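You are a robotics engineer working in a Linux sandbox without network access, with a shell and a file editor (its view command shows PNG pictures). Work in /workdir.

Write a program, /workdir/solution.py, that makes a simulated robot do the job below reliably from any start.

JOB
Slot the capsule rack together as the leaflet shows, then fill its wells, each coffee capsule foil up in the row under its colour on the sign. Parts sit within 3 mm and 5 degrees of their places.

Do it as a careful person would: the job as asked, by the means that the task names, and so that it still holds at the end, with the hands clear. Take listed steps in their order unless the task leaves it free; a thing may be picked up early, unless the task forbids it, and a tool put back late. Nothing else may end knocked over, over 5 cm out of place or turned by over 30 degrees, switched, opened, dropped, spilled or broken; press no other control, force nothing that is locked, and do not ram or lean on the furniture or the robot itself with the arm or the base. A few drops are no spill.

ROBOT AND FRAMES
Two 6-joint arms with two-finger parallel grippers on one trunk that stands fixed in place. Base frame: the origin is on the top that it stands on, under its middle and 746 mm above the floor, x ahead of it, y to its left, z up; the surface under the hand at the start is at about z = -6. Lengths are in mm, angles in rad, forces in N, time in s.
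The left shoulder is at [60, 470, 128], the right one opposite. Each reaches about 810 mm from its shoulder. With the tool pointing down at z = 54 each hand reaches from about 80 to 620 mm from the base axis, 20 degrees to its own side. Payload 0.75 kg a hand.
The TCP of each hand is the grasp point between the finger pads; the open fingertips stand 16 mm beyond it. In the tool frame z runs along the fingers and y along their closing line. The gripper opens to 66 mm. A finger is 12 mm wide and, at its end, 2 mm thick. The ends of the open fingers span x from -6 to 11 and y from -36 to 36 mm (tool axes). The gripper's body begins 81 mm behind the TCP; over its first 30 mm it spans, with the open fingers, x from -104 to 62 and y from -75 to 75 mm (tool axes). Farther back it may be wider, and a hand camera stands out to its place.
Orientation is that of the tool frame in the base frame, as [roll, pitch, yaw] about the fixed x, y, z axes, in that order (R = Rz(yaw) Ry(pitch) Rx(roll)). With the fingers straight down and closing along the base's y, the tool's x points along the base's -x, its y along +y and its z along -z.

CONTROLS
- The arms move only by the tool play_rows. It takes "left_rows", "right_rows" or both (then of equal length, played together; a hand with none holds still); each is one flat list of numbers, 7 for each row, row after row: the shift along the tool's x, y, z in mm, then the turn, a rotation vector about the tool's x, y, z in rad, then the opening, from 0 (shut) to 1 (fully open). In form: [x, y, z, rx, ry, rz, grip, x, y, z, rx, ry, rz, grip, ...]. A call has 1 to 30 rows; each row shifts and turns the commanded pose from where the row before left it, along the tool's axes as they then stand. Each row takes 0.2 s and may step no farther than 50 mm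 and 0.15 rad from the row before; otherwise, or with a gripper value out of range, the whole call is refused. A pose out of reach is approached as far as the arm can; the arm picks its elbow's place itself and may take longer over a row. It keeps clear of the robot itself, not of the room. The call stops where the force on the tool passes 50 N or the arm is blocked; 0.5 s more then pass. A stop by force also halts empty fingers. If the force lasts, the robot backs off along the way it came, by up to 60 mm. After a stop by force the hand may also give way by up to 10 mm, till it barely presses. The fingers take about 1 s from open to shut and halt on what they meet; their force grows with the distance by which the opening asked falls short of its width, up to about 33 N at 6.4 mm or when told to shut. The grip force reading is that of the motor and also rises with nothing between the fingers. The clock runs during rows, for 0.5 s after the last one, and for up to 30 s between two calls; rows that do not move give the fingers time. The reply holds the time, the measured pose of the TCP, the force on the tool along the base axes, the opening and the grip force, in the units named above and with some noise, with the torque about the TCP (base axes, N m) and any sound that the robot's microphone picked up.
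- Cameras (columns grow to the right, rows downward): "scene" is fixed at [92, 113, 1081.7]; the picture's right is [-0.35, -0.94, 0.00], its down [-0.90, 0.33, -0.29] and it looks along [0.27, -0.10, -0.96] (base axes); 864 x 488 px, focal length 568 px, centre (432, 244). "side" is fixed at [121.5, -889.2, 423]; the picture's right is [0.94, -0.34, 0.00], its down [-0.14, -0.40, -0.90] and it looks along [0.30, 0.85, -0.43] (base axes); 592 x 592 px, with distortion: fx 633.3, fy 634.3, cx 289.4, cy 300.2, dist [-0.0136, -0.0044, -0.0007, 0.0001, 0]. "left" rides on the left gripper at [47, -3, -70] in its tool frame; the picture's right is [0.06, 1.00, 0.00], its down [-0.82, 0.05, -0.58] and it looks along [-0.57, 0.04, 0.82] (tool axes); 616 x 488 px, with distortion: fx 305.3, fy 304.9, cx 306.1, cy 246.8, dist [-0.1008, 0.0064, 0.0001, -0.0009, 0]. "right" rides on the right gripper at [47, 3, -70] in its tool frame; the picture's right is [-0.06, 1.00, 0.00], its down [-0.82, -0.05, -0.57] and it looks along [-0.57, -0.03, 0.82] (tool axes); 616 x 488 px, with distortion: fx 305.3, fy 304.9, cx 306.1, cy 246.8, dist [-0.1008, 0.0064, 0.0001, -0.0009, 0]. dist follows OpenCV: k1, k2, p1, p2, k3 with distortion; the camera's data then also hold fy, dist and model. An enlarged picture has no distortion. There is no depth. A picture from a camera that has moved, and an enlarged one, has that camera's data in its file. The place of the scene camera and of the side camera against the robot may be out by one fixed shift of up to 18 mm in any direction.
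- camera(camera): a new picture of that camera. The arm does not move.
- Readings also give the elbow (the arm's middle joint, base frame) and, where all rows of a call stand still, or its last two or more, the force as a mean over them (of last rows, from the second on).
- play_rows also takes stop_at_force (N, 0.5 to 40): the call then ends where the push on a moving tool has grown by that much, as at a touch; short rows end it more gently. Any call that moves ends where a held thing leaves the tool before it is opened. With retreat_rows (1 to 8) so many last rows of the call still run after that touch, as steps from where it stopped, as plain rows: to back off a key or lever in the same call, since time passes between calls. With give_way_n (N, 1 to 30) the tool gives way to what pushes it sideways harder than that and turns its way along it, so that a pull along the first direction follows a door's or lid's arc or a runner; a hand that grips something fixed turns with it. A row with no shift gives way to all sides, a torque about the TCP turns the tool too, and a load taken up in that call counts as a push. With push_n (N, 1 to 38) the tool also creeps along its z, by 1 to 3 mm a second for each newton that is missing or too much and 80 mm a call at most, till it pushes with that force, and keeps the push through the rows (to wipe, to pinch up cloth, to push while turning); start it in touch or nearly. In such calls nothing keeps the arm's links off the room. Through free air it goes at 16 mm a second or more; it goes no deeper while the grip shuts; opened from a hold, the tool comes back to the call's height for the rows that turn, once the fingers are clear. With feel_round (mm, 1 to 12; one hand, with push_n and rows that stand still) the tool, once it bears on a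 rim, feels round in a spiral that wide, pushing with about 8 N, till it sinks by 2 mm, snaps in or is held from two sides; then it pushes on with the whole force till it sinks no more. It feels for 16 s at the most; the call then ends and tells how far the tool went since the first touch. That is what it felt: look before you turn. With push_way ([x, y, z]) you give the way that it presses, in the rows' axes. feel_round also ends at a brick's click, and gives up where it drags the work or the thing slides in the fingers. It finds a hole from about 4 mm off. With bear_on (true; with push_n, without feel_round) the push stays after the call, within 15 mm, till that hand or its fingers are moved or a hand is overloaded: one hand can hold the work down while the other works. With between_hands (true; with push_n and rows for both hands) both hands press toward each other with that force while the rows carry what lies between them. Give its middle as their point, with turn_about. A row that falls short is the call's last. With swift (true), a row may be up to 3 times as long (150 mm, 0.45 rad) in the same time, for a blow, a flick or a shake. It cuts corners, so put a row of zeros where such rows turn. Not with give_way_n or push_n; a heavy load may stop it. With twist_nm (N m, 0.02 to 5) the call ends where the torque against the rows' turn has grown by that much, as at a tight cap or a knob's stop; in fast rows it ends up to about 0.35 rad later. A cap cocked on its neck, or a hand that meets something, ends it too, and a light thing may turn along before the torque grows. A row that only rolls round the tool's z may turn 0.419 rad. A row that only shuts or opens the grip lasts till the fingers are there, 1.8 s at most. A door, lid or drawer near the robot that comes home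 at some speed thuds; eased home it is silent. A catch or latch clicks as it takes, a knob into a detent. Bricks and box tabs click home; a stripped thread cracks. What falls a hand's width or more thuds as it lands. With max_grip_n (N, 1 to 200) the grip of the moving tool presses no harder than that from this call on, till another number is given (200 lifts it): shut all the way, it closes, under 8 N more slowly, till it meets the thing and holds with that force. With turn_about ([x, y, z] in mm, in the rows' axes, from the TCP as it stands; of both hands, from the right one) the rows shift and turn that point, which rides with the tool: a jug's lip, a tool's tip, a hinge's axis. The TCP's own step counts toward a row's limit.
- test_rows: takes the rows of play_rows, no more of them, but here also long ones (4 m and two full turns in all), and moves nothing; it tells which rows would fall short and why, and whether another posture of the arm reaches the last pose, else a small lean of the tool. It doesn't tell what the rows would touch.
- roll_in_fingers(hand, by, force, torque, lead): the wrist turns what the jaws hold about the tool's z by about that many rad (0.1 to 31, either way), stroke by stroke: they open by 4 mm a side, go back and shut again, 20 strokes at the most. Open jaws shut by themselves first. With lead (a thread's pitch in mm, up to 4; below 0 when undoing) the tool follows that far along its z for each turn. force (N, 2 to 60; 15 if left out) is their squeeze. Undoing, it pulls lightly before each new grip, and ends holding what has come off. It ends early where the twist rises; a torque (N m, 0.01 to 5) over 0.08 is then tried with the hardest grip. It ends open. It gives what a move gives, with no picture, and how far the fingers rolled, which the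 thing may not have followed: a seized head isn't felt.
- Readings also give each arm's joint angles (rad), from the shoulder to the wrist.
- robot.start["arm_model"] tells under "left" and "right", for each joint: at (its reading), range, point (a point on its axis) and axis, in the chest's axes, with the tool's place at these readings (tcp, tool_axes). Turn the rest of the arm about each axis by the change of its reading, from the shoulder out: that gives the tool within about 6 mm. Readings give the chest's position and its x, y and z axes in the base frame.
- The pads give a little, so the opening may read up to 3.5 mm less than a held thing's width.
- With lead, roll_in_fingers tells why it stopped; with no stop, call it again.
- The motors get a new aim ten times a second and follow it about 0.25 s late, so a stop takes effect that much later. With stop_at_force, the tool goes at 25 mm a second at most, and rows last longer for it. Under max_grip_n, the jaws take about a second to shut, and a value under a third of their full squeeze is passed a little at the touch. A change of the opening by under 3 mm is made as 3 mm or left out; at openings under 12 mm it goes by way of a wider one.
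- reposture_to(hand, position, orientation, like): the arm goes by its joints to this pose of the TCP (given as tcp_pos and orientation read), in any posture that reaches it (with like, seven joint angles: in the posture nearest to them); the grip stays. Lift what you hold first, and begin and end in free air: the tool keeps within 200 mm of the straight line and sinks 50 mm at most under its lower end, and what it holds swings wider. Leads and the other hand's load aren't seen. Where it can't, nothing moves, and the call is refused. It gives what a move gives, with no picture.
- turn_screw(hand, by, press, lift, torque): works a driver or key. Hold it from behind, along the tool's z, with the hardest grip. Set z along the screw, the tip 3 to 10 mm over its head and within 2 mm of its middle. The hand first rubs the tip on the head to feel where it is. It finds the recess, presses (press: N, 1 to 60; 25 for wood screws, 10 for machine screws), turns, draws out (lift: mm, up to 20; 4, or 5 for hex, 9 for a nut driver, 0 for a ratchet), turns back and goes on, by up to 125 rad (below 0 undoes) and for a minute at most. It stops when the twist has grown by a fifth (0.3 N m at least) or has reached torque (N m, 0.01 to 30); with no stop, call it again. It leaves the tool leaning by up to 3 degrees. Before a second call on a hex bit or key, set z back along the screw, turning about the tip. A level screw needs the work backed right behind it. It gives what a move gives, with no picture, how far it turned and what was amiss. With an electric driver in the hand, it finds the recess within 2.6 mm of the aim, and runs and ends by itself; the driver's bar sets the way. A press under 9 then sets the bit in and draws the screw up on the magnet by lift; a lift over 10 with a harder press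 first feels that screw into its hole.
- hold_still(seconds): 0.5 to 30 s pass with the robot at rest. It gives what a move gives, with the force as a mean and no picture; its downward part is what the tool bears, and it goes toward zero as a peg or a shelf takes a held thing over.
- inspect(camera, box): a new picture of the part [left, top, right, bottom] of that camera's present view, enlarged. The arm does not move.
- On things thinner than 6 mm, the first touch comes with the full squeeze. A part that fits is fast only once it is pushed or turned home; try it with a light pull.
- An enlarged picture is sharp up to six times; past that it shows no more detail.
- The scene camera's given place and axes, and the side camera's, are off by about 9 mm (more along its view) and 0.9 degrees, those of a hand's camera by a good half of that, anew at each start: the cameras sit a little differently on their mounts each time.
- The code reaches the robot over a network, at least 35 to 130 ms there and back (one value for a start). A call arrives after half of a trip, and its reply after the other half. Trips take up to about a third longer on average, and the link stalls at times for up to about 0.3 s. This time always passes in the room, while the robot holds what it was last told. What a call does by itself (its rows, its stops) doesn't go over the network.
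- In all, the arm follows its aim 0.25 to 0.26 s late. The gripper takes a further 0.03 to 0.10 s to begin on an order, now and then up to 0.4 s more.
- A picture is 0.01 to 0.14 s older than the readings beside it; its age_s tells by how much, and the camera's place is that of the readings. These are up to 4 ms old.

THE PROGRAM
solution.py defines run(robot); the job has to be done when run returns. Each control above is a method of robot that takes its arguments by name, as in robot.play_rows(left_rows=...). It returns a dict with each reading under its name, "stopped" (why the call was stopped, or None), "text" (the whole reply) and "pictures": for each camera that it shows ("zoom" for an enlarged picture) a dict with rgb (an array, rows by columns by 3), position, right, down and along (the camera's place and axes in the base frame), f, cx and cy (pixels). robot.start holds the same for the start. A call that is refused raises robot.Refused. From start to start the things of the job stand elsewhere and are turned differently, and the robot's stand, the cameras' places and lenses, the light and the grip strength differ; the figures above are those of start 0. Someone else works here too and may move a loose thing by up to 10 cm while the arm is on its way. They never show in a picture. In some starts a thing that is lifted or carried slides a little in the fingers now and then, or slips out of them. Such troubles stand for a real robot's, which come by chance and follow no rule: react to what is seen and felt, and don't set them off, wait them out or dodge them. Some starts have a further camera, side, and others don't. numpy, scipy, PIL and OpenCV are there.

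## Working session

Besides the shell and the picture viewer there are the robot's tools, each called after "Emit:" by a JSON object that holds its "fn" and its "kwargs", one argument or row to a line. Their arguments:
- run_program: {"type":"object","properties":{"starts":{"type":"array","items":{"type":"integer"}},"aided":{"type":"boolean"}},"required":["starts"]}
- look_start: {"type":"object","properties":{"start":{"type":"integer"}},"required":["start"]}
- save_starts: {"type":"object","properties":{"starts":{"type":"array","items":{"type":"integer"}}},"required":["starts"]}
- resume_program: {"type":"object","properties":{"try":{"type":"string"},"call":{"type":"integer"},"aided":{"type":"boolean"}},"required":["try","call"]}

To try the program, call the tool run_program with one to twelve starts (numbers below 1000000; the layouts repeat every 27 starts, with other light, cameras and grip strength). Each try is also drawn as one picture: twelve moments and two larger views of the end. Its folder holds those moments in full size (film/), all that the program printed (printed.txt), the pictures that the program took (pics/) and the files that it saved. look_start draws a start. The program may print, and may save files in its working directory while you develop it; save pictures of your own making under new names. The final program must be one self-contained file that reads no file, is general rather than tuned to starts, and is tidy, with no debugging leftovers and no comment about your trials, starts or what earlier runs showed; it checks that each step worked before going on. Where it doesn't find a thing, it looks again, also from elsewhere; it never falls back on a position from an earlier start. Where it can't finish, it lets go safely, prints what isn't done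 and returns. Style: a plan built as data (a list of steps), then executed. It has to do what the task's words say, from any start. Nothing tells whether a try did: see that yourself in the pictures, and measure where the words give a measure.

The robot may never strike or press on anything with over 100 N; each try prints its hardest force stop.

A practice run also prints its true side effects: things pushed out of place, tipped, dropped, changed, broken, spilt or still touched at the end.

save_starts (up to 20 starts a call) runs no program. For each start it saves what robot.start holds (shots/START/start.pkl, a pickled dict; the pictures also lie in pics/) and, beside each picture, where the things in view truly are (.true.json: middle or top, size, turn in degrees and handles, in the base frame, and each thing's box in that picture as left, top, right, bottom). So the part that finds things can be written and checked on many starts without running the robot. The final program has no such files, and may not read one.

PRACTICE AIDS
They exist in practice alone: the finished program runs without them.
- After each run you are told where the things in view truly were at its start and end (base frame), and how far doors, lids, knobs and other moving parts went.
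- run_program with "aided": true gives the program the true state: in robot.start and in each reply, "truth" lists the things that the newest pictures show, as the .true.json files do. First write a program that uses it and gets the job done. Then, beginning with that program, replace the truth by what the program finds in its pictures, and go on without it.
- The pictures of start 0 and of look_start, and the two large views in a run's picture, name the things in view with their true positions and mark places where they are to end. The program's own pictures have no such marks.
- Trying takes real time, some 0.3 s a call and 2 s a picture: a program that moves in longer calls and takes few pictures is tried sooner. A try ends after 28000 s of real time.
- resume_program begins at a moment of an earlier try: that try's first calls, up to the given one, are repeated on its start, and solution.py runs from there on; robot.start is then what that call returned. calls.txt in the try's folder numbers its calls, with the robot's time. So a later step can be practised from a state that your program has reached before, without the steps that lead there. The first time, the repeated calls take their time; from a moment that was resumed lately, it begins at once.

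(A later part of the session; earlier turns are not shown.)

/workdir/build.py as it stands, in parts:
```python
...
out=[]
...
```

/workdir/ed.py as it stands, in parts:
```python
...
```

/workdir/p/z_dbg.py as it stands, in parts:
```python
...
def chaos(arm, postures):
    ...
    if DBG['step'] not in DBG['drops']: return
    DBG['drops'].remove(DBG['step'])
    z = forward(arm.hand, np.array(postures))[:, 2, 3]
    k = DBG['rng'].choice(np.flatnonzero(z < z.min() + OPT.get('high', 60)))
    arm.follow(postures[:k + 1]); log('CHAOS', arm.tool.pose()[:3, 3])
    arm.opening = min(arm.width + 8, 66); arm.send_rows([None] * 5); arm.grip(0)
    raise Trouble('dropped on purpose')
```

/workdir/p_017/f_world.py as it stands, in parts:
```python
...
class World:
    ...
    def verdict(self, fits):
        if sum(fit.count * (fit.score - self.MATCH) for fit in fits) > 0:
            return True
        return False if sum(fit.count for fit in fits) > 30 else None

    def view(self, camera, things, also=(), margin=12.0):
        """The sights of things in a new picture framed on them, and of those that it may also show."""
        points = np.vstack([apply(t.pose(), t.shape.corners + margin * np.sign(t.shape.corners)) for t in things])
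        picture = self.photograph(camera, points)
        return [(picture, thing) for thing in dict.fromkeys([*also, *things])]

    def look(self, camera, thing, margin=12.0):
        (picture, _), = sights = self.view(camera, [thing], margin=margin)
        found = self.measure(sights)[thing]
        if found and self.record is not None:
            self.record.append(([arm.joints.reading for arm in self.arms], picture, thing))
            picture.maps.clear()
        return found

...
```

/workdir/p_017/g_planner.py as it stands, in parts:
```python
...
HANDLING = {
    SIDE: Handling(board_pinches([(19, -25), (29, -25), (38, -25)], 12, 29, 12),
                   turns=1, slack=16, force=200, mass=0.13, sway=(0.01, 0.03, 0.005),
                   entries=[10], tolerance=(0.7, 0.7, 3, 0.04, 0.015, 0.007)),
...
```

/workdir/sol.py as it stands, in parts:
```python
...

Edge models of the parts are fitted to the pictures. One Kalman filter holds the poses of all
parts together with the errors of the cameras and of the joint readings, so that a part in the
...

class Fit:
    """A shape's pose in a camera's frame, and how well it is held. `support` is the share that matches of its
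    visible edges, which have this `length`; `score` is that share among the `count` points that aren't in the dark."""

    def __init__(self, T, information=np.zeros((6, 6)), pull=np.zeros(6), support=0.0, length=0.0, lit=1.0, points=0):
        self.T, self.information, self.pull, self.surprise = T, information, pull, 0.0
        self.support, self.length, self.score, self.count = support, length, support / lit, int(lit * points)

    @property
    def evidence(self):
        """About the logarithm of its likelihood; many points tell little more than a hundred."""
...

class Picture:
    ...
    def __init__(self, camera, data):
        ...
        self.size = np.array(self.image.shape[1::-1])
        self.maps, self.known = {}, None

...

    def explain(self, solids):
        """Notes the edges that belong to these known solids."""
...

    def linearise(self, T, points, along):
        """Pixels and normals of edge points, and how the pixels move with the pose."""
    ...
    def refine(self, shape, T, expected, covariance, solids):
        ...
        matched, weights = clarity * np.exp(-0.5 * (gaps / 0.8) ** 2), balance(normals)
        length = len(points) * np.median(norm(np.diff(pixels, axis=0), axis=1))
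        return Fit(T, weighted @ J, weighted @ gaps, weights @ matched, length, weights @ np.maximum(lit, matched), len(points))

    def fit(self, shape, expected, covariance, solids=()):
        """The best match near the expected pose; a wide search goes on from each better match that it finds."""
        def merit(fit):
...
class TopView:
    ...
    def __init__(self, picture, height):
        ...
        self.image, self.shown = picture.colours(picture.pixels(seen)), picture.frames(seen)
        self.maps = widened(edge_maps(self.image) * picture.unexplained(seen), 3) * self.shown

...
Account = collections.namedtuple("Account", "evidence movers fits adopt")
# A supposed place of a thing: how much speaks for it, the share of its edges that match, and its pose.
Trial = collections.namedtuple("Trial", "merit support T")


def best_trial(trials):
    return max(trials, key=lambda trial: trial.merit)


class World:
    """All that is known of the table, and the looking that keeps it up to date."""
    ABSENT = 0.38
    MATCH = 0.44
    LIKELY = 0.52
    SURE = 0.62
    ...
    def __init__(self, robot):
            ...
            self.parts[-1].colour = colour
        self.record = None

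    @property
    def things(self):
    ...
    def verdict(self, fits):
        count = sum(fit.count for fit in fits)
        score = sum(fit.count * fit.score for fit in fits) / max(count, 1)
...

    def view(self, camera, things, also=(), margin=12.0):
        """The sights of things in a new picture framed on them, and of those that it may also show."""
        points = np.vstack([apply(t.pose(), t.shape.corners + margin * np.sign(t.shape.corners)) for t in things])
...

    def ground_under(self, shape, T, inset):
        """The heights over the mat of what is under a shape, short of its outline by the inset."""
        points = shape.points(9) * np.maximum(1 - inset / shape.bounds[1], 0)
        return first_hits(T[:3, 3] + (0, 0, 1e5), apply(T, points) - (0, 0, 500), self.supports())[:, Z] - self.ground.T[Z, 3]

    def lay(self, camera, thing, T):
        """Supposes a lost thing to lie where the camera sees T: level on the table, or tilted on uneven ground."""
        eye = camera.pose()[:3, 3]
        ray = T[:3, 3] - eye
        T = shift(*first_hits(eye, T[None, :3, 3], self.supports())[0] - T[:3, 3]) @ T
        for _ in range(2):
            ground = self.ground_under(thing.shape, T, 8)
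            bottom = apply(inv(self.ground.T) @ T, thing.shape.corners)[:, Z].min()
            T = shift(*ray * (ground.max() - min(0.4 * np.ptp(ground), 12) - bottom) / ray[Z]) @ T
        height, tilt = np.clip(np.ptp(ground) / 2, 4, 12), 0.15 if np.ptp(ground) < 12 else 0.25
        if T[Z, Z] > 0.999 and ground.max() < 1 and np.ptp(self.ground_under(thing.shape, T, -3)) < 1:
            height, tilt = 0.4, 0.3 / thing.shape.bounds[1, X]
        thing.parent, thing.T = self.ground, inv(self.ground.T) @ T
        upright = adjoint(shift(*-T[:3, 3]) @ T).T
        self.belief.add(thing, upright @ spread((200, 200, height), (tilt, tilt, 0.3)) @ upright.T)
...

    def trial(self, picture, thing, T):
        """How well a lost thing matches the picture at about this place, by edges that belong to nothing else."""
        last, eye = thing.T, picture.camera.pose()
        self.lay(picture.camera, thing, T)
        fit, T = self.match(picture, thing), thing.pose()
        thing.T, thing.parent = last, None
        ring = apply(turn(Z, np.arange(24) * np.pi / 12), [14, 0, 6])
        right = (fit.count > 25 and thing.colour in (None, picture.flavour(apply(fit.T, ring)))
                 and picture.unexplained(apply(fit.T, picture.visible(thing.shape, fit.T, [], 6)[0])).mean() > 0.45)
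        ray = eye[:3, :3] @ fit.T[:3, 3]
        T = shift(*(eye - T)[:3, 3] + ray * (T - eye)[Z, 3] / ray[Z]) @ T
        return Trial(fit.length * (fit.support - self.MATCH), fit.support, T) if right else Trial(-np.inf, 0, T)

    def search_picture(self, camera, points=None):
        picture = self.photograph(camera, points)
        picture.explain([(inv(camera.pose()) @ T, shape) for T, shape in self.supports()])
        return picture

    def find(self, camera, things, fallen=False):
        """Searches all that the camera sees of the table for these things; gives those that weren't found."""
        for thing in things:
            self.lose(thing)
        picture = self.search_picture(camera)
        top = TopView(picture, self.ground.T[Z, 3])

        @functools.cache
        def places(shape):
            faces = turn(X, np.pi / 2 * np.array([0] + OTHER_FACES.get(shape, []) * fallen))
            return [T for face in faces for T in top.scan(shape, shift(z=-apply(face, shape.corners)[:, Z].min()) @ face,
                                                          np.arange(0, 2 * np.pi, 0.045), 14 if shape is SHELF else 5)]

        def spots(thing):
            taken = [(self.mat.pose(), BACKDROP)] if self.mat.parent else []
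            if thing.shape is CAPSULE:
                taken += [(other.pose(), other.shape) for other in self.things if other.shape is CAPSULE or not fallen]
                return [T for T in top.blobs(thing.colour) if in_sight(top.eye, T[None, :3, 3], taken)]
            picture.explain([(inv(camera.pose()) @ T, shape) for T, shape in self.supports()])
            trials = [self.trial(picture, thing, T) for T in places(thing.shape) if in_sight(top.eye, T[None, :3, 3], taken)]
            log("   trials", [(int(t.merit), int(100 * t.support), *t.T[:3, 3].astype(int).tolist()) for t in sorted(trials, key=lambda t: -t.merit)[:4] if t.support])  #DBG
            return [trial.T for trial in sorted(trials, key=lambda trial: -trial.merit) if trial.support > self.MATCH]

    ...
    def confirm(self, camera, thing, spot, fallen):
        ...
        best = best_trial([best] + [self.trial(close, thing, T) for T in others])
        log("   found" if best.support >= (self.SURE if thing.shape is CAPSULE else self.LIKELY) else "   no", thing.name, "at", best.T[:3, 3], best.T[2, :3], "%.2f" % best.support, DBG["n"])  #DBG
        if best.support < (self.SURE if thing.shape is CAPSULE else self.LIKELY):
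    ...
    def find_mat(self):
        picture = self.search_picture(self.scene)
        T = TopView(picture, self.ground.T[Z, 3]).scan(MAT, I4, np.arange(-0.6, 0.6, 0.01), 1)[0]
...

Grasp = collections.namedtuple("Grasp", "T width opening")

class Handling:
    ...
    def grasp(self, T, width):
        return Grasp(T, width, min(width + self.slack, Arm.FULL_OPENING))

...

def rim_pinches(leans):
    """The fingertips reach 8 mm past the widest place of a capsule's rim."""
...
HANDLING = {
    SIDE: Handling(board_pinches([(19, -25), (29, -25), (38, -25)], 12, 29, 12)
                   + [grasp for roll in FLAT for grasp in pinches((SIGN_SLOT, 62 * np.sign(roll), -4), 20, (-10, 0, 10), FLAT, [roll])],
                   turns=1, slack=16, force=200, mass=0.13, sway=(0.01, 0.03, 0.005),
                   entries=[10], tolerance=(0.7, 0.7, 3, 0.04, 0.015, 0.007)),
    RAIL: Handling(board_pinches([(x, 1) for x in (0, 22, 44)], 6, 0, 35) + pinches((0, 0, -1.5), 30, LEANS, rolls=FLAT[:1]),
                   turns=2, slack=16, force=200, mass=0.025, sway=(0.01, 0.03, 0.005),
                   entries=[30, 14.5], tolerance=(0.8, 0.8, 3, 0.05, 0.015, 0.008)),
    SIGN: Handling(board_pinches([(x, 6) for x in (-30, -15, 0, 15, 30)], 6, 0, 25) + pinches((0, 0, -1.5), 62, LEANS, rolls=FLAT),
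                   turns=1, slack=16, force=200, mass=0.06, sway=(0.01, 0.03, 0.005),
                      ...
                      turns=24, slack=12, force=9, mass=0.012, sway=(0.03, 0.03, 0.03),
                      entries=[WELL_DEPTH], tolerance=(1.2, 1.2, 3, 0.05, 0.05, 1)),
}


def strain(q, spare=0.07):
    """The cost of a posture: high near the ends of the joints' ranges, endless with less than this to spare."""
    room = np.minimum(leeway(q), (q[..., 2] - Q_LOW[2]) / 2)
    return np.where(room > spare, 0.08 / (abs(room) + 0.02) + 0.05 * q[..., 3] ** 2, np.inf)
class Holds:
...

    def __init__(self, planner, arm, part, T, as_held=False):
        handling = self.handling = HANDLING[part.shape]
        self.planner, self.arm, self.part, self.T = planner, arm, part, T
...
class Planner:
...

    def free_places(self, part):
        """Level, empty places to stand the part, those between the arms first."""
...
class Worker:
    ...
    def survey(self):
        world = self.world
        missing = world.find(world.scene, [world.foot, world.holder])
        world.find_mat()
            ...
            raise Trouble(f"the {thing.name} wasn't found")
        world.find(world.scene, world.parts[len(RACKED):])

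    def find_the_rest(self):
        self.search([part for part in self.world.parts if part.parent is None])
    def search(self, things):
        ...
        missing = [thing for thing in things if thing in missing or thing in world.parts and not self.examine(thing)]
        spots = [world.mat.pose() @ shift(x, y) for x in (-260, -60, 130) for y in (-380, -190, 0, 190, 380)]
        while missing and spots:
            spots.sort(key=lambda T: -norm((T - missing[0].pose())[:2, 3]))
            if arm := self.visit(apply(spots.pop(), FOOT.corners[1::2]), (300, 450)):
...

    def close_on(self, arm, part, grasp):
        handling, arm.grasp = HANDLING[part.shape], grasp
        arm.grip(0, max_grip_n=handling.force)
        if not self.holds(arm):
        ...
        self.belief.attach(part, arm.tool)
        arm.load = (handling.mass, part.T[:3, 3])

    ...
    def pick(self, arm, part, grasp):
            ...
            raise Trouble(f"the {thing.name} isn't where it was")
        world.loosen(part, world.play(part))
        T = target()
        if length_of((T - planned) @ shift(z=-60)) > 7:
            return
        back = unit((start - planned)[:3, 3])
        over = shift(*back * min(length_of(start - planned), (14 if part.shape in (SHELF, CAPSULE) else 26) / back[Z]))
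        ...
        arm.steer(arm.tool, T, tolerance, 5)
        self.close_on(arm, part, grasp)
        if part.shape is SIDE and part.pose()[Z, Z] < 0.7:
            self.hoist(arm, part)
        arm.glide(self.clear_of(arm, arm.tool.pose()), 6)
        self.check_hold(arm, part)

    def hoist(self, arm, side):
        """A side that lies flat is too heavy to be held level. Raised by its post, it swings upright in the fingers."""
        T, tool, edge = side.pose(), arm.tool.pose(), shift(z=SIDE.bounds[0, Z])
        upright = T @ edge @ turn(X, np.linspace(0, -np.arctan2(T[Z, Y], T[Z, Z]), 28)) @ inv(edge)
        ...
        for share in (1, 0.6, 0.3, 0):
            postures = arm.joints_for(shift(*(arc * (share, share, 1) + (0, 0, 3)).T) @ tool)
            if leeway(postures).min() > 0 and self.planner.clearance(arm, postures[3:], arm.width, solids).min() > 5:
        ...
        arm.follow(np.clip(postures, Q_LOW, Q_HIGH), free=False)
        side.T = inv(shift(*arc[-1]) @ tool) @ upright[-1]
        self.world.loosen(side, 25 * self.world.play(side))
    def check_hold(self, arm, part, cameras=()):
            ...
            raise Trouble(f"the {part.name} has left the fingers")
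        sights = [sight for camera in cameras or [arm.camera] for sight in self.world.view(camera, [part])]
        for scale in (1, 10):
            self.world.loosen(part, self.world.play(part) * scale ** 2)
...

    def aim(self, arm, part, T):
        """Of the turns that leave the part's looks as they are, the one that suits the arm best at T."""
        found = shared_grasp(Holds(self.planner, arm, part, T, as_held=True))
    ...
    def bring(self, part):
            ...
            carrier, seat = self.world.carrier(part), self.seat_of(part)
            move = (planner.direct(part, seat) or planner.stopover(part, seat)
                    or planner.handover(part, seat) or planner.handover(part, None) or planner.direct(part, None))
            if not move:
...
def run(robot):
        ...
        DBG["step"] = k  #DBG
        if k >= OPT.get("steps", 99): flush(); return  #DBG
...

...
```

View /tmp/a.png

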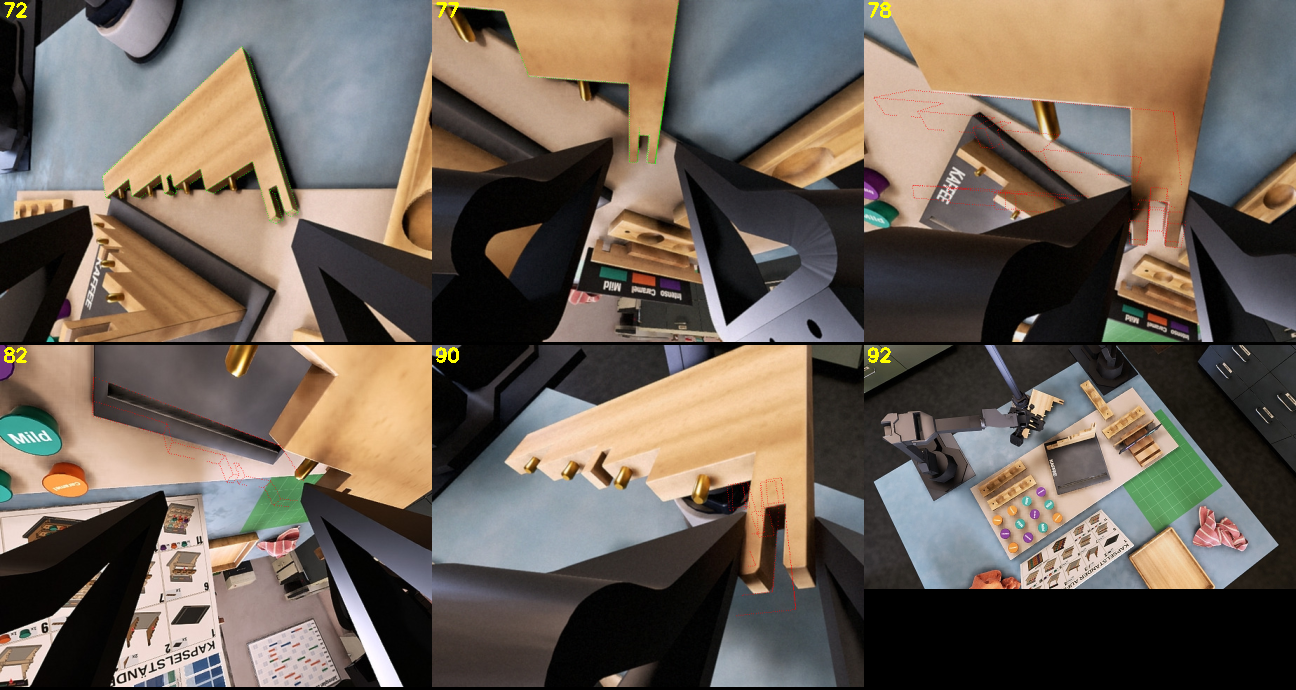

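```bash
cd /workdir
python - <<'E'
import sys;sys.path.insert(0,'/workdir')
from ed import *
sub('f','''    ABSENT = 0.38
    MATCH = 0.44
''','''    MATCH = 0.43
''')
cut('f','''        count = sum(fit.count for fit in fits)''','''
    def view(''','''        if sum(fit.count * (fit.score - self.MATCH) for fit in fits) > 0:
            return True
        return False if sum(fit.count for fit in fits) > 30 else None

    def find_in_hand(self, part, sights):
        """Tries how far a held part may have swung about the fingers' closing line; True if it is seen so."""
        self.loosen(part, 25 * self.play(part))
        start_again, accounts = self.belief.keep(), []
        for swing in shift(2.5, 0, 12) @ turn(Y, np.linspace(-1.5, 1.5, 11)) @ shift(-2.5, 0, -12):
            start_again()
            part.T = swing @ part.T
            accounts.append(self.suppose([part], sights))
        best = max(accounts, key=lambda account: account.evidence)
        (best.adopt if best.evidence > 2 - self.PROOF else start_again)()
        for sight in sights: seen(self, *sight, best.fits[sight])  #DBG
        return best.evidence > 2 - self.PROOF
''')
cut('h','''        for scale in (1, 10):''','''
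    def aim(''','''        world.loosen(part, world.play(part))
        if world.measure(sights)[part] is False and not world.find_in_hand(part, sights + world.view(world.scene, [part], margin=80)):
            raise Trouble(f"the {part.name} isn't seen in the fingers")
        log("   in hand", log6(inv(arm.grasp.T) @ inv(part.T)) * U, arm.width)  #DBG
''')
sub('h','''        sights = [sight for camera in cameras or [arm.camera] for sight in self.world.view(camera, [part])]''','''        world = self.world
        sights = [sight for camera in cameras or [arm.camera] for sight in world.view(camera, [part])]''')
# hoist
sub('h','''    def close_on(self, arm, part, grasp):
        handling, arm.grasp = HANDLING[part.shape], grasp
        arm.grip(0, max_grip_n=handling.force)''','''    def close_on(self, arm, part, grasp, force=None):
        handling, arm.grasp = HANDLING[part.shape], grasp
        arm.grip(0, max_grip_n=force or handling.force)''')
sub('h','''        self.close_on(arm, part, grasp)
        if part.shape is SIDE and part.pose()[Z, Z] < 0.7:
            self.hoist(arm, part)
''','''        if part.shape is SIDE and abs(grasp.T[X, Y]) > 0.9:
            self.hoist(arm, part, grasp)
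        else:
            self.close_on(arm, part, grasp)
''')
cut('h','    def hoist(','        T, tool, edge','''    def hoist(self, arm, side, grasp):
        """Stands a fallen side up on its lower edge, by its post, which turns between the lightly shut fingers."""
        self.close_on(arm, side, grasp, force=5)
''')
sub('h','arc * (share, share, 1) + (0, 0, 3)).T','arc * (share, share, 1)).T')
sub('h','''        side.T = inv(shift(*arc[-1])''','''        arm.grip(0, max_grip_n=HANDLING[SIDE].force)
        side.T = inv(shift(*arc[-1])''')
sub('g','20, (-10, 0, 10), FLAT, [roll])]','20, LEANS, FLAT, [roll], 5)]')
# finder
cut('d','    def explain(self','    def linearise','''    def explain(self, solids, earlier=None):
        """Notes what isn't new: the edges of these known solids, and all that looks as in an earlier picture."""
        self.new = np.ones(self.image.shape[:2], np.uint8)
        if earlier is not None:
            ratio = np.log((self.image + 20) / (earlier + 20))
            self.new = cv2.dilate(np.uint8(norm(ratio - np.median(ratio, (0, 1)), axis=2) > 0.2), np.ones((5, 5)))
        for T, shape in solids:
            points = self.visible(shape, T, [other for other in solids if other[0] is not T], 2)[0]
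            for pixel in self.pixels(apply(T, points)).astype(int).tolist():
                cv2.circle(self.new, pixel, 2, 0, cv2.FILLED)

    def is_new(self, points):
        u, v = np.moveaxis(self.pixels(points).astype(int).clip(0, self.size - 1), -1, 0)
        return self.new[v, u]

''')
sub('d','self.maps, self.known = {}, None','self.maps, self.new = {}, None')
sub('d','picture.unexplained(seen)','picture.is_new(seen)')
sub('f','''# A supposed place of a thing: how much speaks for it, the share of its edges that match, and its pose.
Trial = collections.namedtuple("Trial", "merit support T")''','''# A supposed pose T of a thing: how much speaks for it, the share of its edges that match, and points on them.
Trial = collections.namedtuple("Trial", "merit support T points")''')
cut('f','    def ground_under(self','        height, tilt = np.clip','''    def ground_under(self, shape, T, inset):
        """The heights over the mat of what is under a shape's points, short of its outline by the inset."""
        points = shape.points(9) * np.maximum(1 - inset / shape.bounds[1], 0)
        return first_hits(T[:3, 3] + (0, 0, 1e5), apply(T, points) - (0, 0, 500), self.supports())[:, Z] - self.ground.T[Z, 3]

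    def fall(self, shape, T):
        """About how far a shape would sink from this pose."""
        ground, heights = self.ground_under(shape, T, 8), apply(inv(self.ground.T) @ T, shape.points(9))[:, Z]
        return (heights - ground).min() + min(0.4 * np.ptp(ground), 12)

    def lay(self, camera, thing, T):
        """Supposes a lost thing to lie where the camera sees T: level on the table, or tilted on uneven ground."""
        eye = camera.pose()[:3, 3]
        ray = T[:3, 3] - eye
        T = shift(*first_hits(eye, T[None, :3, 3], self.supports())[0] - T[:3, 3]) @ T
        for _ in range(2):
            T = shift(*-ray * self.fall(thing.shape, T) / ray[Z]) @ T
        ground = self.ground_under(thing.shape, T, 8)
''')
cut('f','    def trial(self','''        log("   found" if''','''    def trial(self, picture, thing, T):
        """How well a lost thing matches the picture at about this place."""
        last, eye = thing.T, picture.camera.pose()
        self.lay(picture.camera, thing, T)
        fit, T = self.match(picture, thing), thing.pose()
        thing.T, thing.parent = last, None
        points = apply(fit.T, picture.visible(thing.shape, fit.T, [], 6)[0])
        ring = apply(turn(Z, np.arange(24) * np.pi / 12), [14, 0, 6])
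        shown = fit.count > 25 and fit.points / len(points) * picture.frames(apply(fit.T, thing.shape.points(30))).mean() > 0.4
        if not shown or thing.colour not in (None, picture.flavour(apply(fit.T, ring))):
            return Trial(-np.inf, 0, T, points)
        ray = eye[:3, :3] @ fit.T[:3, 3]
        length = fit.points * np.median(norm(np.diff(picture.pixels(points), axis=0), axis=1))
        return Trial(length * (fit.support - self.MATCH), fit.support, shift(*(eye - T)[:3, 3] + ray * (T - eye)[Z, 3] / ray[Z]) @ T, points)

    def explain(self, picture):
        picture.explain([(inv(picture.camera.pose()) @ T, shape) for T, shape in self.supports()],
                        self.as_surveyed if picture.camera is self.scene else None)
        return picture

    def find(self, camera, things, fallen=False):
        """Searches all that the camera sees of the table for these things; gives those that weren't found."""
        for thing in things:
            self.lose(thing)
        picture = self.explain(self.photograph(camera))
        top = TopView(picture, self.ground.T[Z, 3])

        @functools.cache
        def places(shape):
            faces = turn(X, np.pi / 2 * np.array([0] + OTHER_FACES.get(shape, []) * fallen))
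            return [T for face in faces for T in top.scan(shape, shift(z=-apply(face, shape.corners)[:, Z].min()) @ face,
                                                          np.arange(0, 2 * np.pi, 0.045), 14 if shape is SHELF else 5)]

        def spots(thing):
            taken = [(self.mat.pose(), BACKDROP)] if self.mat.parent else []
            if thing.shape is CAPSULE:
                taken += [(other.pose(), other.shape) for other in self.things if other.shape is CAPSULE or not fallen]
                return [T for T in top.blobs(thing.colour) if in_sight(top.eye, T[None, :3, 3], taken)]
            self.explain(picture)
            trials = [self.trial(picture, thing, T) for T in places(thing.shape) if in_sight(top.eye, T[None, :3, 3], taken)]
            trials = [trial for trial in trials if trial.support and picture.is_new(trial.points).mean() > 0.45]
            trials.append(self.trial(picture, thing, shift(z=-self.fall(thing.shape, thing.T)) @ thing.T))
            log("   trials", [(int(t.merit), int(100 * t.support), *t.T[:3, 3].astype(int).tolist()) for t in sorted(trials, key=lambda t: -t.merit)[:4] if t.support])  #DBG
            return [trial.T for trial in sorted(trials, key=lambda trial: -trial.merit) if trial.support > self.MATCH]

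        return [thing for thing in things if not any(self.confirm(camera, thing, T, fallen) for T in spots(thing)[:4])]

    def confirm(self, camera, thing, spot, fallen):
        """Checks the supposed place of a lost thing in an enlarged picture, and settles how it lies."""
        close = self.photograph(camera, apply(spot, thing.shape.corners + 20 * np.sign(thing.shape.corners)))
        best = self.trial(close, thing, spot)

        def better(poses):
            return max([best] + [self.trial(close, thing, T) for T in poses], key=lambda trial: trial.merit)

        if thing.shape is CAPSULE and (fallen or best.support < 0.72):
            best = better(shift(*spot[:3, 3]) @ CAPSULE.ATTITUDES)
        elif thing.shape in OTHER_FACES and fallen:
            best = better(T for axis in (X, Y, Z) if (T := best.T @ turn(axis, np.pi))[Z, Z] > -0.7 or thing.shape is SHELF)
            for tilt in (0.5, 0.3):
                best = better(best.T @ turn(X, a) @ turn(Y if abs(best.T[Z, Z]) > 0.7 else Z, b)
                              for a in (-tilt, 0, tilt) for b in (-tilt / 2, 0, tilt / 2))
''')
cut('f','''

def best_trial''','''

class World''','')
sub('f','picture = self.search_picture(self.scene)','picture = self.explain(self.photograph(self.scene))')
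sub('f','        self.record = None\n\n    @property','        self.record, self.as_surveyed = None, None\n\n    @property')
cut('d','class Fit:','    @property\n    def evidence','''class Fit:
    """A shape's pose in a camera's frame, and how well it is held. `support` is the share that matches of the
    `points` on its visible edges; `score` is that share among the `count` of them that aren't in the dark."""

    def __init__(self, T, information=np.zeros((6, 6)), pull=np.zeros(6), support=0.0, points=0, lit=1.0):
        self.T, self.information, self.pull, self.surprise = T, information, pull, 0.0
        self.support, self.points, self.score, self.count = support, points, support / lit, int(lit * points)

''')
cut('d','        length = len(points) * np.median','\n    def fit(','''        return Fit(T, weighted @ J, weighted @ gaps, weights @ matched, len(points), weights @ np.maximum(lit, matched))
''')
sub('h','''        world.find(world.scene, world.parts[len(RACKED):])
''','''        world.find(world.scene, world.parts[len(RACKED):])
        world.as_surveyed = world.photograph(world.scene).image
''')
sub('h','''        spots = [world.mat.pose() @ shift(x, y) for x in (-260, -60, 130) for y in (-380, -190, 0, 190, 380)]
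''','''        spots = [world.mat.pose() @ shift(x, y) for x in (-260, -60, 130) for y in (-380, -190, 0, 190, 380)]
        spots += [shift(*thing.T[:2, 3], 40) for thing in missing if thing.block]
''')
E
python build.py; cat > t43.py <<'E'
from t21 import *
import sol,re
TR={'018_start1':(210,87,9),'018_start2':(412,144,94),'018_start3':(331,-71,84),'018_start5':(316,78,88),'018_start9':(550,241,67),'018_start107':(206,50,27),'017_start107':(163,195,15)}
class Crop:
    def __init__(s,p):s.p=p
    def inspect(s,camera,box):
        p=dict(s.p);k=min(864/(box[2]-box[0]),2.);c=np.array(box).reshape(2,2).mean(0);o=c-np.array([432,244])/k
        M=np.array([[k,0,(.5-o[0])*k-.5],[0,k,(.5-o[1])*k-.5]])
        p.update(rgb=cv2.warpAffine(p['rgb'],M,(864,488),flags=cv2.INTER_CUBIC),f=p['f']*k,cx=(p['cx']-o[0])*k,cy=(p['cy']-o[1])*k)
        return {'pictures':{'zoom':p}}
ims=[]
for run in sys.argv[1:] or TR:
    txt=open(f'runs/{run}/log.txt').read();m=re.search(r'===== (\d+_1r)',txt)
    n=int(re.findall(r'#(\d+)',txt[:m.start()])[-1])+1
    wk,_=restore(f'runs/{run}/s/{m[1]}.pkl');w=wk.world;p=loadpic(run,n);w.robot=Crop(p);part=wk.current;w.lose(part)
    w.as_surveyed=Picture(w.scene,loadpic(run,1)).image
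    for a in w.arms:a.joints.read(wk.rest_posture(a)-a.joints.offset)
    t=time.time();print(run);miss=w.find(w.scene,[part],fallen=True);print('   =>',part.pose()[:3,3]-TR[run],part.pose()[2,:3],'%.0fs'%(time.time()-t))
    pic=w.explain(w.photograph(w.scene));im=cv2.resize(np.uint8(pic.image*(.5+.5*pic.new[...,None])),None,fx=2,fy=2)
    if not miss:paint(im,pic,part.shape,inv(w.scene.pose())@part.pose(),k=2)
    u=(2*pic.pixels(apply(inv(w.scene.pose()),TR[run]))).astype(int);ims.append(im[u[1]-150:u[1]+150,u[0]-160:u[0]+160,::-1])
ims+=[ims[0]*0]*(-len(ims)%4);cv2.imwrite('/tmp/a.png',np.vstack([np.hstack(ims[i:i+4]) for i in range(0,len(ims),4)]))
E
python t43.py 2>&1 | grep -v "#" | cut -c1-140
```

```text
2278 lines
018_start1
   trials [(148, 72, 207, 87, 5), (145, 72, 206, 85, 5), (110, 65, 222, 88, 43), (101, 67, 509, 365, 94)]
   found side 2 at [215.98  81.81  30.87] [-0.14  0.94  0.3 ] 0.73 2
   => [-3.2 -1.8 -2.6] [-0.01  1.    0.1 ] 5s
018_start2
   trials [(280, 87, 412, 141, 91), (280, 87, 413, 142, 90), (118, 67, 486, 153, 88), (87, 65, 452, 148, 88)]
   found side 1 at [408.99 139.41 102.11] [-0.2  -0.51  0.84] 0.80 5
   => [ 0.07 -2.65  0.06] [0. 0. 1.] 5s
018_start3
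   trials [(165, 85, 327, -70, 85), (162, 85, 328, -70, 83), (31, 52, 422, 328, 91), (11, 45, 403, 349, 137)]
   found side 2 at [332.64 -76.73  67.53] [ 0.01 -0.51  0.86] 0.85 8
   => [-2.55 -0.36 -1.56] [-0. -0.  1.] 4s
018_start5
   trials [(127, 80, 316, 74, 88), (43, 55, 498, 291, 95), (17, 47, 507, 313, 95), (6, 44, 495, 327, 95)]
   found side 1 at [318.66  74.49  93.  ] [-0.21  0.48  0.85] 0.77 11
   => [ 3.29 -3.65  6.69] [-0.    0.01  1.  ] 5s
018_start9
   trials [(162, 78, 559, 243, 54), (128, 74, 562, 246, 42), (56, 53, 538, 238, 62), (56, 58, 473, 386, 90)]
   found side 2 at [556.69 242.52  56.37] [-0.   -0.88 -0.48] 0.74 14
   => [  3.99   3.91 -13.13] [-0.33 -0.94 -0.05] 5s
018_start107
   trials [(231, 79, 201, 51, 22), (199, 94, 201, 51, 22), (170, 94, 201, 51, 22), (74, 60, 498, 272, 94)]
   found side 1 at [201.81  51.6   22.87] [ 0.1 -1.   0. ] 0.71 17
   => [-4.28  1.55 -4.33] [ 0.05 -1.   -0.02] 5s
017_start107
   trials [(207, 80, 176, 194, 21), (163, 80, 176, 194, 21), (86, 60, 498, 298, 94), (83, 68, 498, 349, 94)]
   found side 2 at [197.77 184.43  69.85] [-0.36  0.91 -0.21] 0.75 20
   => [21.73 -4.34 25.5 ] [-0.16  0.99  0.02] 5s
```

View /tmp/a.png

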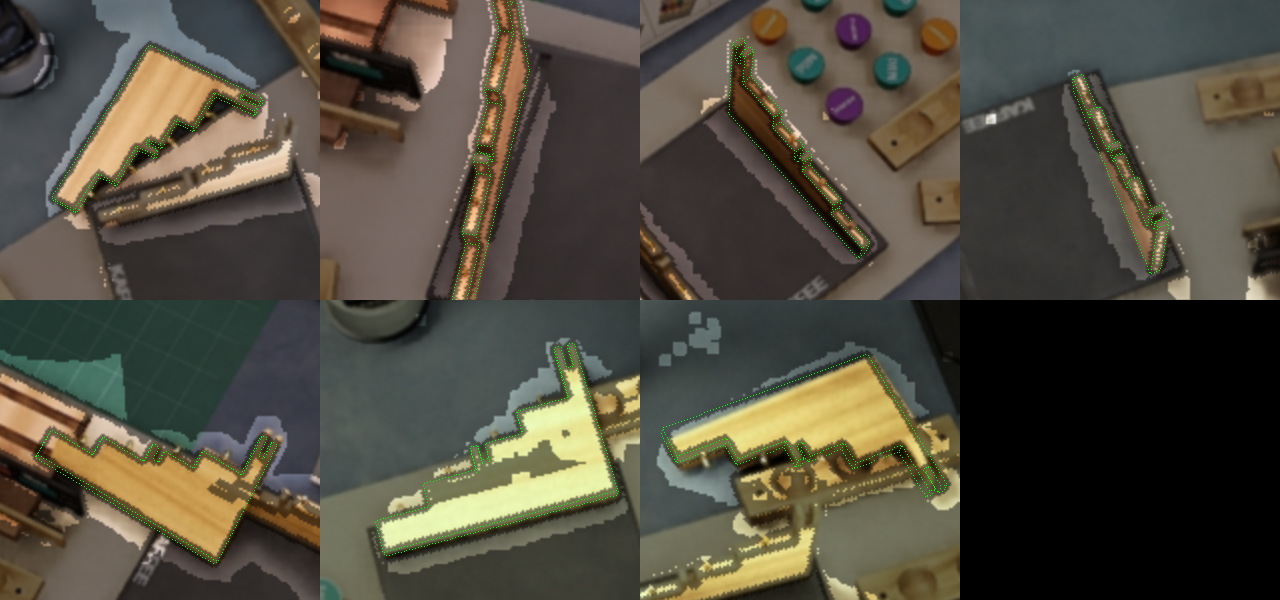

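```bash
cd /workdir && python - <<'E'
import sys;sys.path.insert(0,'/workdir')
from ed import *
cut('f','''            for tilt in (0.5, 0.3):''','''        log("   found" if''','''            if best.support < 0.72:
                best = better(best.T @ turn(X, roll) @ turn(Y if abs(best.T[Z, Z]) > 0.7 else Z, pitch)
                              for roll in (-0.5, 0, 0.5) for pitch in (-0.3, 0, 0.3))
''')
s=open('t43.py').read()
s=s.replace("    pic=w.explain","""    P=wk.planner;seat=wk.seat_of(part)
    for nm,f in(('direct',lambda:P.direct(part,seat)),('stop',lambda:P.stopover(part,seat)),('hand',lambda:P.handover(part,seat)),('hand0',lambda:P.handover(part,None)),('any',lambda:P.direct(part,None))):
        if mv:=f():print('   plan',nm,mv.arm.hand,log6(mv.grasp.T)[:3],'%.0fs'%(time.time()-t));break
    pic=w.explain""")
open('t43.py','w').write(s)
E
python build.py; python t43.py 2>&1 | grep -v "#\|trials\|found" | cut -c1-140
```

```text
2278 lines
018_start1
   => [-5.9  -0.44 -8.95] [-0.01  1.    0.09] 4s
018_start2
   => [ 0.22 -2.57 -0.36] [0. 0. 1.] 3s
   plan direct left [23.59  0.   -7.74] 3s
018_start3
   => [-3.14  0.33  0.27] [ 0.   -0.01  1.  ] 3s
   plan direct right [23.59  0.   -7.74] 3s
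018_start5
   => [ 1.63 -3.27  2.38] [-0.    0.01  1.  ] 3s
   plan direct left [23.59  0.   -7.74] 3s
018_start9
   => [  3.99   3.91 -13.13] [-0.33 -0.94 -0.05] 4s
018_start107
   => [-4.22  1.57 -4.17] [ 0.05 -1.   -0.03] 4s
   plan stop left [104.   -14.71  65.47] 5s
017_start107
   => [11.99  0.83  2.93] [-0.    0.98  0.19] 3s
   plan direct left [104.    10.95  74.84] 3s
```

```bash
cd /workdir && python - <<'E'
import sys;sys.path.insert(0,'/workdir')
from ed import *
cut('g','''    SIDE: Handling(board_pinches''','''                   turns=1, slack=16, force=200, mass=0.13''','''    SIDE: Handling(board_pinches([(19, -25), (29, -25), (38, -25)], 12, 29, 12),
''')
sub('g','''tolerance=(1.2, 1.2, 3, 0.05, 0.05, 1)),
}
''','''tolerance=(1.2, 1.2, 3, 0.05, 0.05, 1)),
}
# A side that has fallen over is too wide for the fingers but for its post, which is held so lightly that it can turn.
BY_THE_POST = Handling([grasp for roll in FLAT for depth in (3.5, 1.5) for grasp in
                        pinches((SIGN_SLOT, 62 * np.sign(roll), -depth), 20, LEANS, FLAT, [roll], cost=1 / depth)],
                       turns=1, slack=16, force=5, mass=0.13, sway=None, entries=[120], tolerance=None)
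''')
sub('g','''    def __init__(self, planner, arm, part, T, as_held=False):
        handling = self.handling = HANDLING[part.shape]''','''    def __init__(self, planner, arm, part, T, as_held=False, handling=None):
        handling = self.handling = handling or HANDLING[part.shape]''')
sub('g','"T width opening")','"T width opening force")')
sub('g','min(width + self.slack, Arm.FULL_OPENING))','min(width + self.slack, Arm.FULL_OPENING), self.force)')
sub('g','''    def free_places(''','''    def hoist(self, part):
        """The best Move that takes a fallen side by its post, or None."""
        if part.shape is not SIDE or self.world.carrier(part):
            return None
        return cheapest_move(Move(found[0], arm, found[1]) for arm in self.world.arms
                             if (found := shared_grasp(Holds(self, arm, part, part.pose(), handling=BY_THE_POST))))

    def free_places(''')
sub('g','''+ pinches((0, 0, -1.5), 30, LEANS, rolls=FLAT[:1]),''','''+ flat_pinches(30, FLAT[:1]),''')
sub('g','''+ pinches((0, 0, -1.5), 62, LEANS, rolls=FLAT),''','''+ flat_pinches(62, FLAT),''')
sub('g','''def rim_pinches(''','''def flat_pinches(width, rolls):
    """Across a thin board that lies flat; off its middle, they leave that free for the other hand."""
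    return [grasp for x in (-45, 0, 45) for depth in (1, -0.5)
            for grasp in pinches((x, 0, -depth), width, range(-30, 31, 15), rolls=rolls, cost=abs(x) / 100 - depth / 2 + 0.5)]


def rim_pinches(''')
sub('h','''    def close_on(self, arm, part, grasp, force=None):
        handling, arm.grasp = HANDLING[part.shape], grasp
        arm.grip(0, max_grip_n=force or handling.force)''','''    def close_on(self, arm, part, grasp):
        arm.grasp = grasp
        arm.grip(0, max_grip_n=grasp.force)''')
sub('h','arm.load = (handling.mass,','arm.load = (HANDLING[part.shape].mass,')
sub('h','''        if part.shape is SIDE and abs(grasp.T[X, Y]) > 0.9:
            self.hoist(arm, part, grasp)
        else:
            self.close_on(arm, part, grasp)
''','''        self.close_on(arm, part, grasp)
        if grasp.force == BY_THE_POST.force:
            self.hoist(arm, part)
''')
sub('h','def hoist(self, arm, side, grasp):','def hoist(self, arm, side):')
sub('h','        self.close_on(arm, side, grasp, force=5)\n','')
sub('h','''planner.stopover(part, seat)
                    or planner.handover(part, seat) or planner.handover(part, None) or planner.direct(part, None))''','''planner.stopover(part, seat) or planner.hoist(part)
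                    or planner.handover(part, seat) or planner.handover(part, None))''')
sub('f','if T[Z, Z] > 0.999 and ground.max()','if abs(T[Z, :3]).max() > 0.999 and ground.max()')
s=open('t43.py').read().replace("('any',lambda:P.direct(part,None))","('any',lambda:P.hoist(part))");open('t43.py','w').write(s)
sub('i','''    print("Not done: "''','''    if "drop" in OPT: return  #DBG
    print("Not done: "''')
sub('i','''            print(f"{name}: {trouble}")
''','''            print(f"{name}: {trouble}")
            if failures[name] >= OPT.get("fails", 99): log("TROUBLE", trouble); flush(); return  #DBG
''')
E
python build.py; python t43.py 018_start1 018_start9 018_start107 017_start107 2>&1 | grep -v "#\|trials\|found" | cut -c1-140;  echo '{"steps":8,"drop":[[6],[7]],"high":200,"fails":3}' > opt.json; python - <<'E'
s=open('/workdir/p/z_dbg.py').read()
s=s.replace("""    DBG['drops'].remove(DBG['step'])
    z = forward(arm.hand, np.array(postures))[:, 2, 3]
    k = DBG['rng'].choice(np.flatnonzero(z < z.min() + OPT.get('high', 60)))
""","""    DBG['drops'].remove(DBG['step'])
    if OPT.get('free'):
        wk = DBG['worker']; part = wk.current; r = DBG['rng']; L = wk.planner.free_places(part)[:40]
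        for i in r.permutation(len(L)):
            q = arm.joints_for(shift(z=OPT['free']) @ L[i] @ turn(X, r.choice([-.3, .3])) @ inv(part.T))
            if leeway(q) > 0 and (way := wk.planner.route(arm, q)) is not None: arm.travel(way); postures = [arm.q]; break
    z = forward(arm.hand, np.array(postures))[:, 2, 3]
    k = DBG['rng'].choice(np.flatnonzero(z < z.min() + OPT.get('high', 60)))
""")
open('/workdir/p/z_dbg.py','w').write(s)
import sys;sys.path.insert(0,'/workdir')
from ed import *
sub('i','DBG["step"] = k  #DBG','DBG["step"] = k; DBG["worker"] = worker  #DBG')
E
python build.py; echo '{"steps":8,"drop":[[4,5],[6,7]],"free":60,"fails":3}' > opt.json
```

```text
2294 lines
Traceback (most recent call last):
  File "/workdir/t43.py", line 15, in <module>
    wk,_=restore(f'runs/{run}/s/{m[1]}.pkl');w=wk.world;p=loadpic(run,n);w.robot=Crop(p);part=wk.current;w.lose(part)
         ~~~~~~~^^^^^^^^^^^^^^^^^^^^^^^^^^^^
  File "/workdir/sol.py", line 2274, in restore
    return L(open(path, 'rb')).load()
           ~~~~~~~~~~~~~~~~~~~~~~~~^^
TypeError: Grasp.__new__() missing 1 required positional argument: 'force'
2299 lines
```

Emit:
{"fn": "run_program", "kwargs": {
  "starts": [1,2,3,5]
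}}

```text
start 1: the program ran to its end; ended at 468 s after 331 calls; force stops 0; side effects: none; picture: runs/019_start1/film.png
truly, at the start (base frame, mm): slate foot middle [377.0, 61.0, 11.0], turned -17.0 degrees; stepped side middle [547.0, 356.0, 92.0], turned -90.0 degrees; stepped side middle [501.0, 356.0, 92.0], turned -90.0 degrees; cross rail middle [415.0, 356.0, 27.0], turned -90.0 degrees; flavour sign middle [457.0, 356.0, 43.0], turned -90.0 degrees; capsule shelf middle [341.0, 356.0, 12.0], turned -89.0 degrees; coffee capsule middle [408.0, -149.0, 16.0], turned -90.0 degrees; coffee capsule middle [408.0, -297.0, 16.0], turned 4.0 degrees; coffee capsule middle [408.0, -223.0, 16.0], turned -43.0 degrees; capsule shelf middle [172.0, 316.0, 10.0], turned 178.0 degrees; coffee capsule middle [476.0, -223.0, 16.0], turned 145.0 degrees; coffee capsule middle [544.0, -149.0, 16.0], turned -74.0 degrees; coffee capsule middle [476.0, -149.0, 16.0], turned 98.0 degrees; capsule shelf middle [336.0, -259.0, 12.0], turned -91.0 degrees; coffee capsule middle [475.0, -371.0, 16.0], turned -121.0 degrees; coffee capsule middle [407.0, -371.0, 16.0], turned 51.0 degrees
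truly, at the end (base frame, mm): slate foot middle [377.0, 61.0, 11.0], turned -17.0 degrees; stepped side middle [468.0, 32.0, 88.0], turned 73.0 degrees; stepped side middle [286.0, 89.0, 88.0], turned 73.0 degrees; cross rail middle [377.0, 61.0, 74.0], turned -17.0 degrees; flavour sign middle [408.0, 160.0, 167.0], turned -17.0 degrees; capsule shelf middle [341.0, 356.0, 12.0], turned -89.0 degrees; coffee capsule middle [408.0, -149.0, 16.0], turned -90.0 degrees; coffee capsule middle [408.0, -297.0, 16.0], turned 4.0 degrees; coffee capsule middle [408.0, -223.0, 16.0], turned -43.0 degrees; capsule shelf middle [172.0, 316.0, 10.0], turned 178.0 degrees; coffee capsule middle [476.0, -223.0, 16.0], turned 145.0 degrees; coffee capsule middle [544.0, -149.0, 16.0], turned -74.0 degrees; coffee capsule middle [476.0, -149.0, 16.0], turned 98.0 degrees; capsule shelf middle [336.0, -259.0, 12.0], turned -91.0 degrees; coffee capsule middle [475.0, -371.0, 16.0], turned -121.0 degrees; coffee capsule middle [407.0, -371.0, 16.0], turned 51.0 degrees
right side: dropped on purpose
sign: dropped on purpose

start 2: the program ran to its end; ended at 494 s after 330 calls; force stops 0; side effects: none; picture: runs/019_start2/film.png
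truly, at the start (base frame, mm): slate foot middle [431.0, 45.0, 7.0], turned -90.0 degrees; stepped side middle [570.0, 344.0, 88.0], turned -91.0 degrees; stepped side middle [524.0, 345.0, 88.0], turned -91.0 degrees; cross rail middle [438.0, 346.0, 23.0], turned -91.0 degrees; flavour sign middle [480.0, 345.0, 39.0], turned -91.0 degrees; capsule shelf middle [259.0, 410.0, 8.0], turned 32.0 degrees; coffee capsule middle [422.0, -159.0, 12.0], turned -91.0 degrees; coffee capsule middle [419.0, -307.0, 12.0], turned 3.0 degrees; coffee capsule middle [420.0, -233.0, 12.0], turned -44.0 degrees; capsule shelf middle [200.0, 248.0, 6.0], turned 13.0 degrees; coffee capsule middle [488.0, -234.0, 12.0], turned 144.0 degrees; coffee capsule middle [558.0, -161.0, 12.0], turned -75.0 degrees; coffee capsule middle [490.0, -160.0, 12.0], turned 97.0 degrees; capsule shelf middle [348.0, -267.0, 8.0], turned -92.0 degrees; coffee capsule middle [486.0, -382.0, 12.0], turned -122.0 degrees; coffee capsule middle [418.0, -381.0, 12.0], turned 50.0 degrees
truly, at the end (base frame, mm): slate foot middle [431.0, 45.0, 7.0], turned -90.0 degrees; stepped side middle [431.0, -50.0, 84.0], turned 0.0 degrees; stepped side middle [431.0, 140.0, 84.0], turned 0.0 degrees; cross rail middle [432.0, 45.0, 70.0], turned -90.0 degrees; flavour sign middle [535.0, 45.0, 163.0], turned -90.0 degrees; capsule shelf middle [259.0, 410.0, 8.0], turned 32.0 degrees; coffee capsule middle [422.0, -159.0, 12.0], turned -91.0 degrees; coffee capsule middle [419.0, -307.0, 12.0], turned 3.0 degrees; coffee capsule middle [420.0, -233.0, 12.0], turned -44.0 degrees; capsule shelf middle [200.0, 248.0, 6.0], turned 13.0 degrees; coffee capsule middle [488.0, -234.0, 12.0], turned 144.0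 degrees; coffee capsule middle [558.0, -161.0, 12.0], turned -75.0 degrees; coffee capsule middle [490.0, -160.0, 12.0], turned 97.0 degrees; capsule shelf middle [348.0, -267.0, 8.0], turned -92.0 degrees; coffee capsule middle [486.0, -382.0, 12.0], turned -122.0 degrees; coffee capsule middle [418.0, -381.0, 12.0], turned 50.0 degrees
left side: dropped on purpose
rail: dropped on purpose

start 3: the program ran to its end; ended at 483 s after 343 calls; force stops 0; side effects: none; picture: runs/019_start3/film.png
truly, at the start (base frame, mm): slate foot middle [332.0, 24.0, 7.0], turned -90.0 degrees; stepped side middle [503.0, 333.0, 88.0], turned -90.0 degrees; stepped side middle [457.0, 333.0, 88.0], turned -90.0 degrees; cross rail middle [371.0, 334.0, 23.0], turned -90.0 degrees; flavour sign middle [413.0, 333.0, 39.0], turned -90.0 degrees; capsule shelf middle [297.0, 334.0, 8.0], turned -89.0 degrees; coffee capsule middle [363.0, -171.0, 12.0], turned -90.0 degrees; coffee capsule middle [363.0, -319.0, 12.0], turned 4.0 degrees; coffee capsule middle [363.0, -245.0, 12.0], turned -43.0 degrees; capsule shelf middle [92.0, 235.0, 4.0], turned -55.0 degrees; coffee capsule middle [431.0, -246.0, 12.0], turned 145.0 degrees; coffee capsule middle [499.0, -172.0, 12.0], turned -74.0 degrees; coffee capsule middle [431.0, -172.0, 12.0], turned 98.0 degrees; capsule shelf middle [291.0, -281.0, 8.0], turned -91.0 degrees; coffee capsule middle [431.0, -394.0, 12.0], turned -121.0 degrees; coffee capsule middle [312.0, -451.0, 8.0], turned 109.0 degrees
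truly, at the end (base frame, mm): slate foot middle [332.0, 24.0, 7.0], turned -90.0 degrees; stepped side middle [332.0, -71.0, 84.0], turned 0.0 degrees; stepped side middle [332.0, 119.0, 84.0], turned 0.0 degrees; cross rail middle [333.0, 24.0, 70.0], turned 90.0 degrees; flavour sign middle [436.0, 24.0, 163.0], turned -90.0 degrees; capsule shelf middle [297.0, 334.0, 8.0], turned -89.0 degrees; coffee capsule middle [363.0, -171.0, 12.0], turned -90.0 degrees; coffee capsule middle [363.0, -319.0, 12.0], turned 4.0 degrees; coffee capsule middle [363.0, -245.0, 12.0], turned -43.0 degrees; capsule shelf middle [93.0, 236.0, 4.0], turned -55.0 degrees; coffee capsule middle [431.0, -246.0, 12.0], turned 145.0 degrees; coffee capsule middle [499.0, -172.0, 12.0], turned -74.0 degrees; coffee capsule middle [431.0, -172.0, 12.0], turned 98.0 degrees; capsule shelf middle [291.0, -281.0, 8.0], turned -91.0 degrees; coffee capsule middle [431.0, -394.0, 12.0], turned -121.0 degrees; coffee capsule middle [312.0, -451.0, 8.0], turned 108.0 degrees
right side: dropped on purpose
rail: dropped on purpose

start 5: the program ran to its end; ended at 493 s after 350 calls; force stops 0; side effects: none; picture: runs/019_start5/film.png
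truly, at the start (base frame, mm): slate foot middle [337.0, -15.0, 11.0], turned -77.0 degrees; stepped side middle [524.0, 325.0, 92.0], turned -85.0 degrees; stepped side middle [478.0, 321.0, 92.0], turned -85.0 degrees; cross rail middle [393.0, 314.0, 27.0], turned -85.0 degrees; flavour sign middle [435.0, 317.0, 43.0], turned -85.0 degrees; capsule shelf middle [316.0, 368.0, 12.0], turned 99.0 degrees; coffee capsule middle [425.0, -190.0, 16.0], turned -85.0 degrees; coffee capsule middle [437.0, -337.0, 16.0], turned 9.0 degrees; coffee capsule middle [431.0, -264.0, 16.0], turned -38.0 degrees; capsule shelf middle [237.0, 297.0, 12.0], turned -87.0 degrees; coffee capsule middle [499.0, -258.0, 16.0], turned 150.0 degrees; coffee capsule middle [561.0, -140.0, 16.0], turned 50.0 degrees; coffee capsule middle [493.0, -185.0, 16.0], turned 103.0 degrees; capsule shelf middle [362.0, -305.0, 12.0], turned -86.0 degrees; coffee capsule middle [511.0, -406.0, 16.0], turned -116.0 degrees; coffee capsule middle [443.0, -411.0, 16.0], turned 56.0 degrees
truly, at the end (base frame, mm): slate foot middle [338.0, -15.0, 11.0], turned -77.0 degrees; stepped side middle [360.0, -108.0, 88.0], turned 13.0 degrees; stepped side middle [316.0, 77.0, 88.0], turned 13.0 degrees; cross rail middle [339.0, -15.0, 75.0], turned 103.0 degrees; flavour sign middle [439.0, 9.0, 167.0], turned -77.0 degrees; capsule shelf middle [316.0, 368.0, 12.0], turned 99.0 degrees; coffee capsule middle [426.0, -190.0, 16.0], turned -85.0 degrees; coffee capsule middle [437.0, -337.0, 16.0], turned 9.0 degrees; coffee capsule middle [431.0, -264.0, 16.0], turned -38.0 degrees; capsule shelf middle [237.0, 297.0, 12.0], turned -87.0 degrees; coffee capsule middle [499.0, -258.0, 16.0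], turned 150.0 degrees; coffee capsule middle [561.0, -140.0, 16.0], turned 50.0 degrees; coffee capsule middle [493.0, -185.0, 16.0], turned 103.0 degrees; capsule shelf middle [362.0, -305.0, 12.0], turned -86.0 degrees; coffee capsule middle [511.0, -406.0, 16.0], turned -116.0 degrees; coffee capsule middle [443.0, -411.0, 16.0], turned 56.0 degrees
left side: dropped on purpose
sign: dropped on purpose
```

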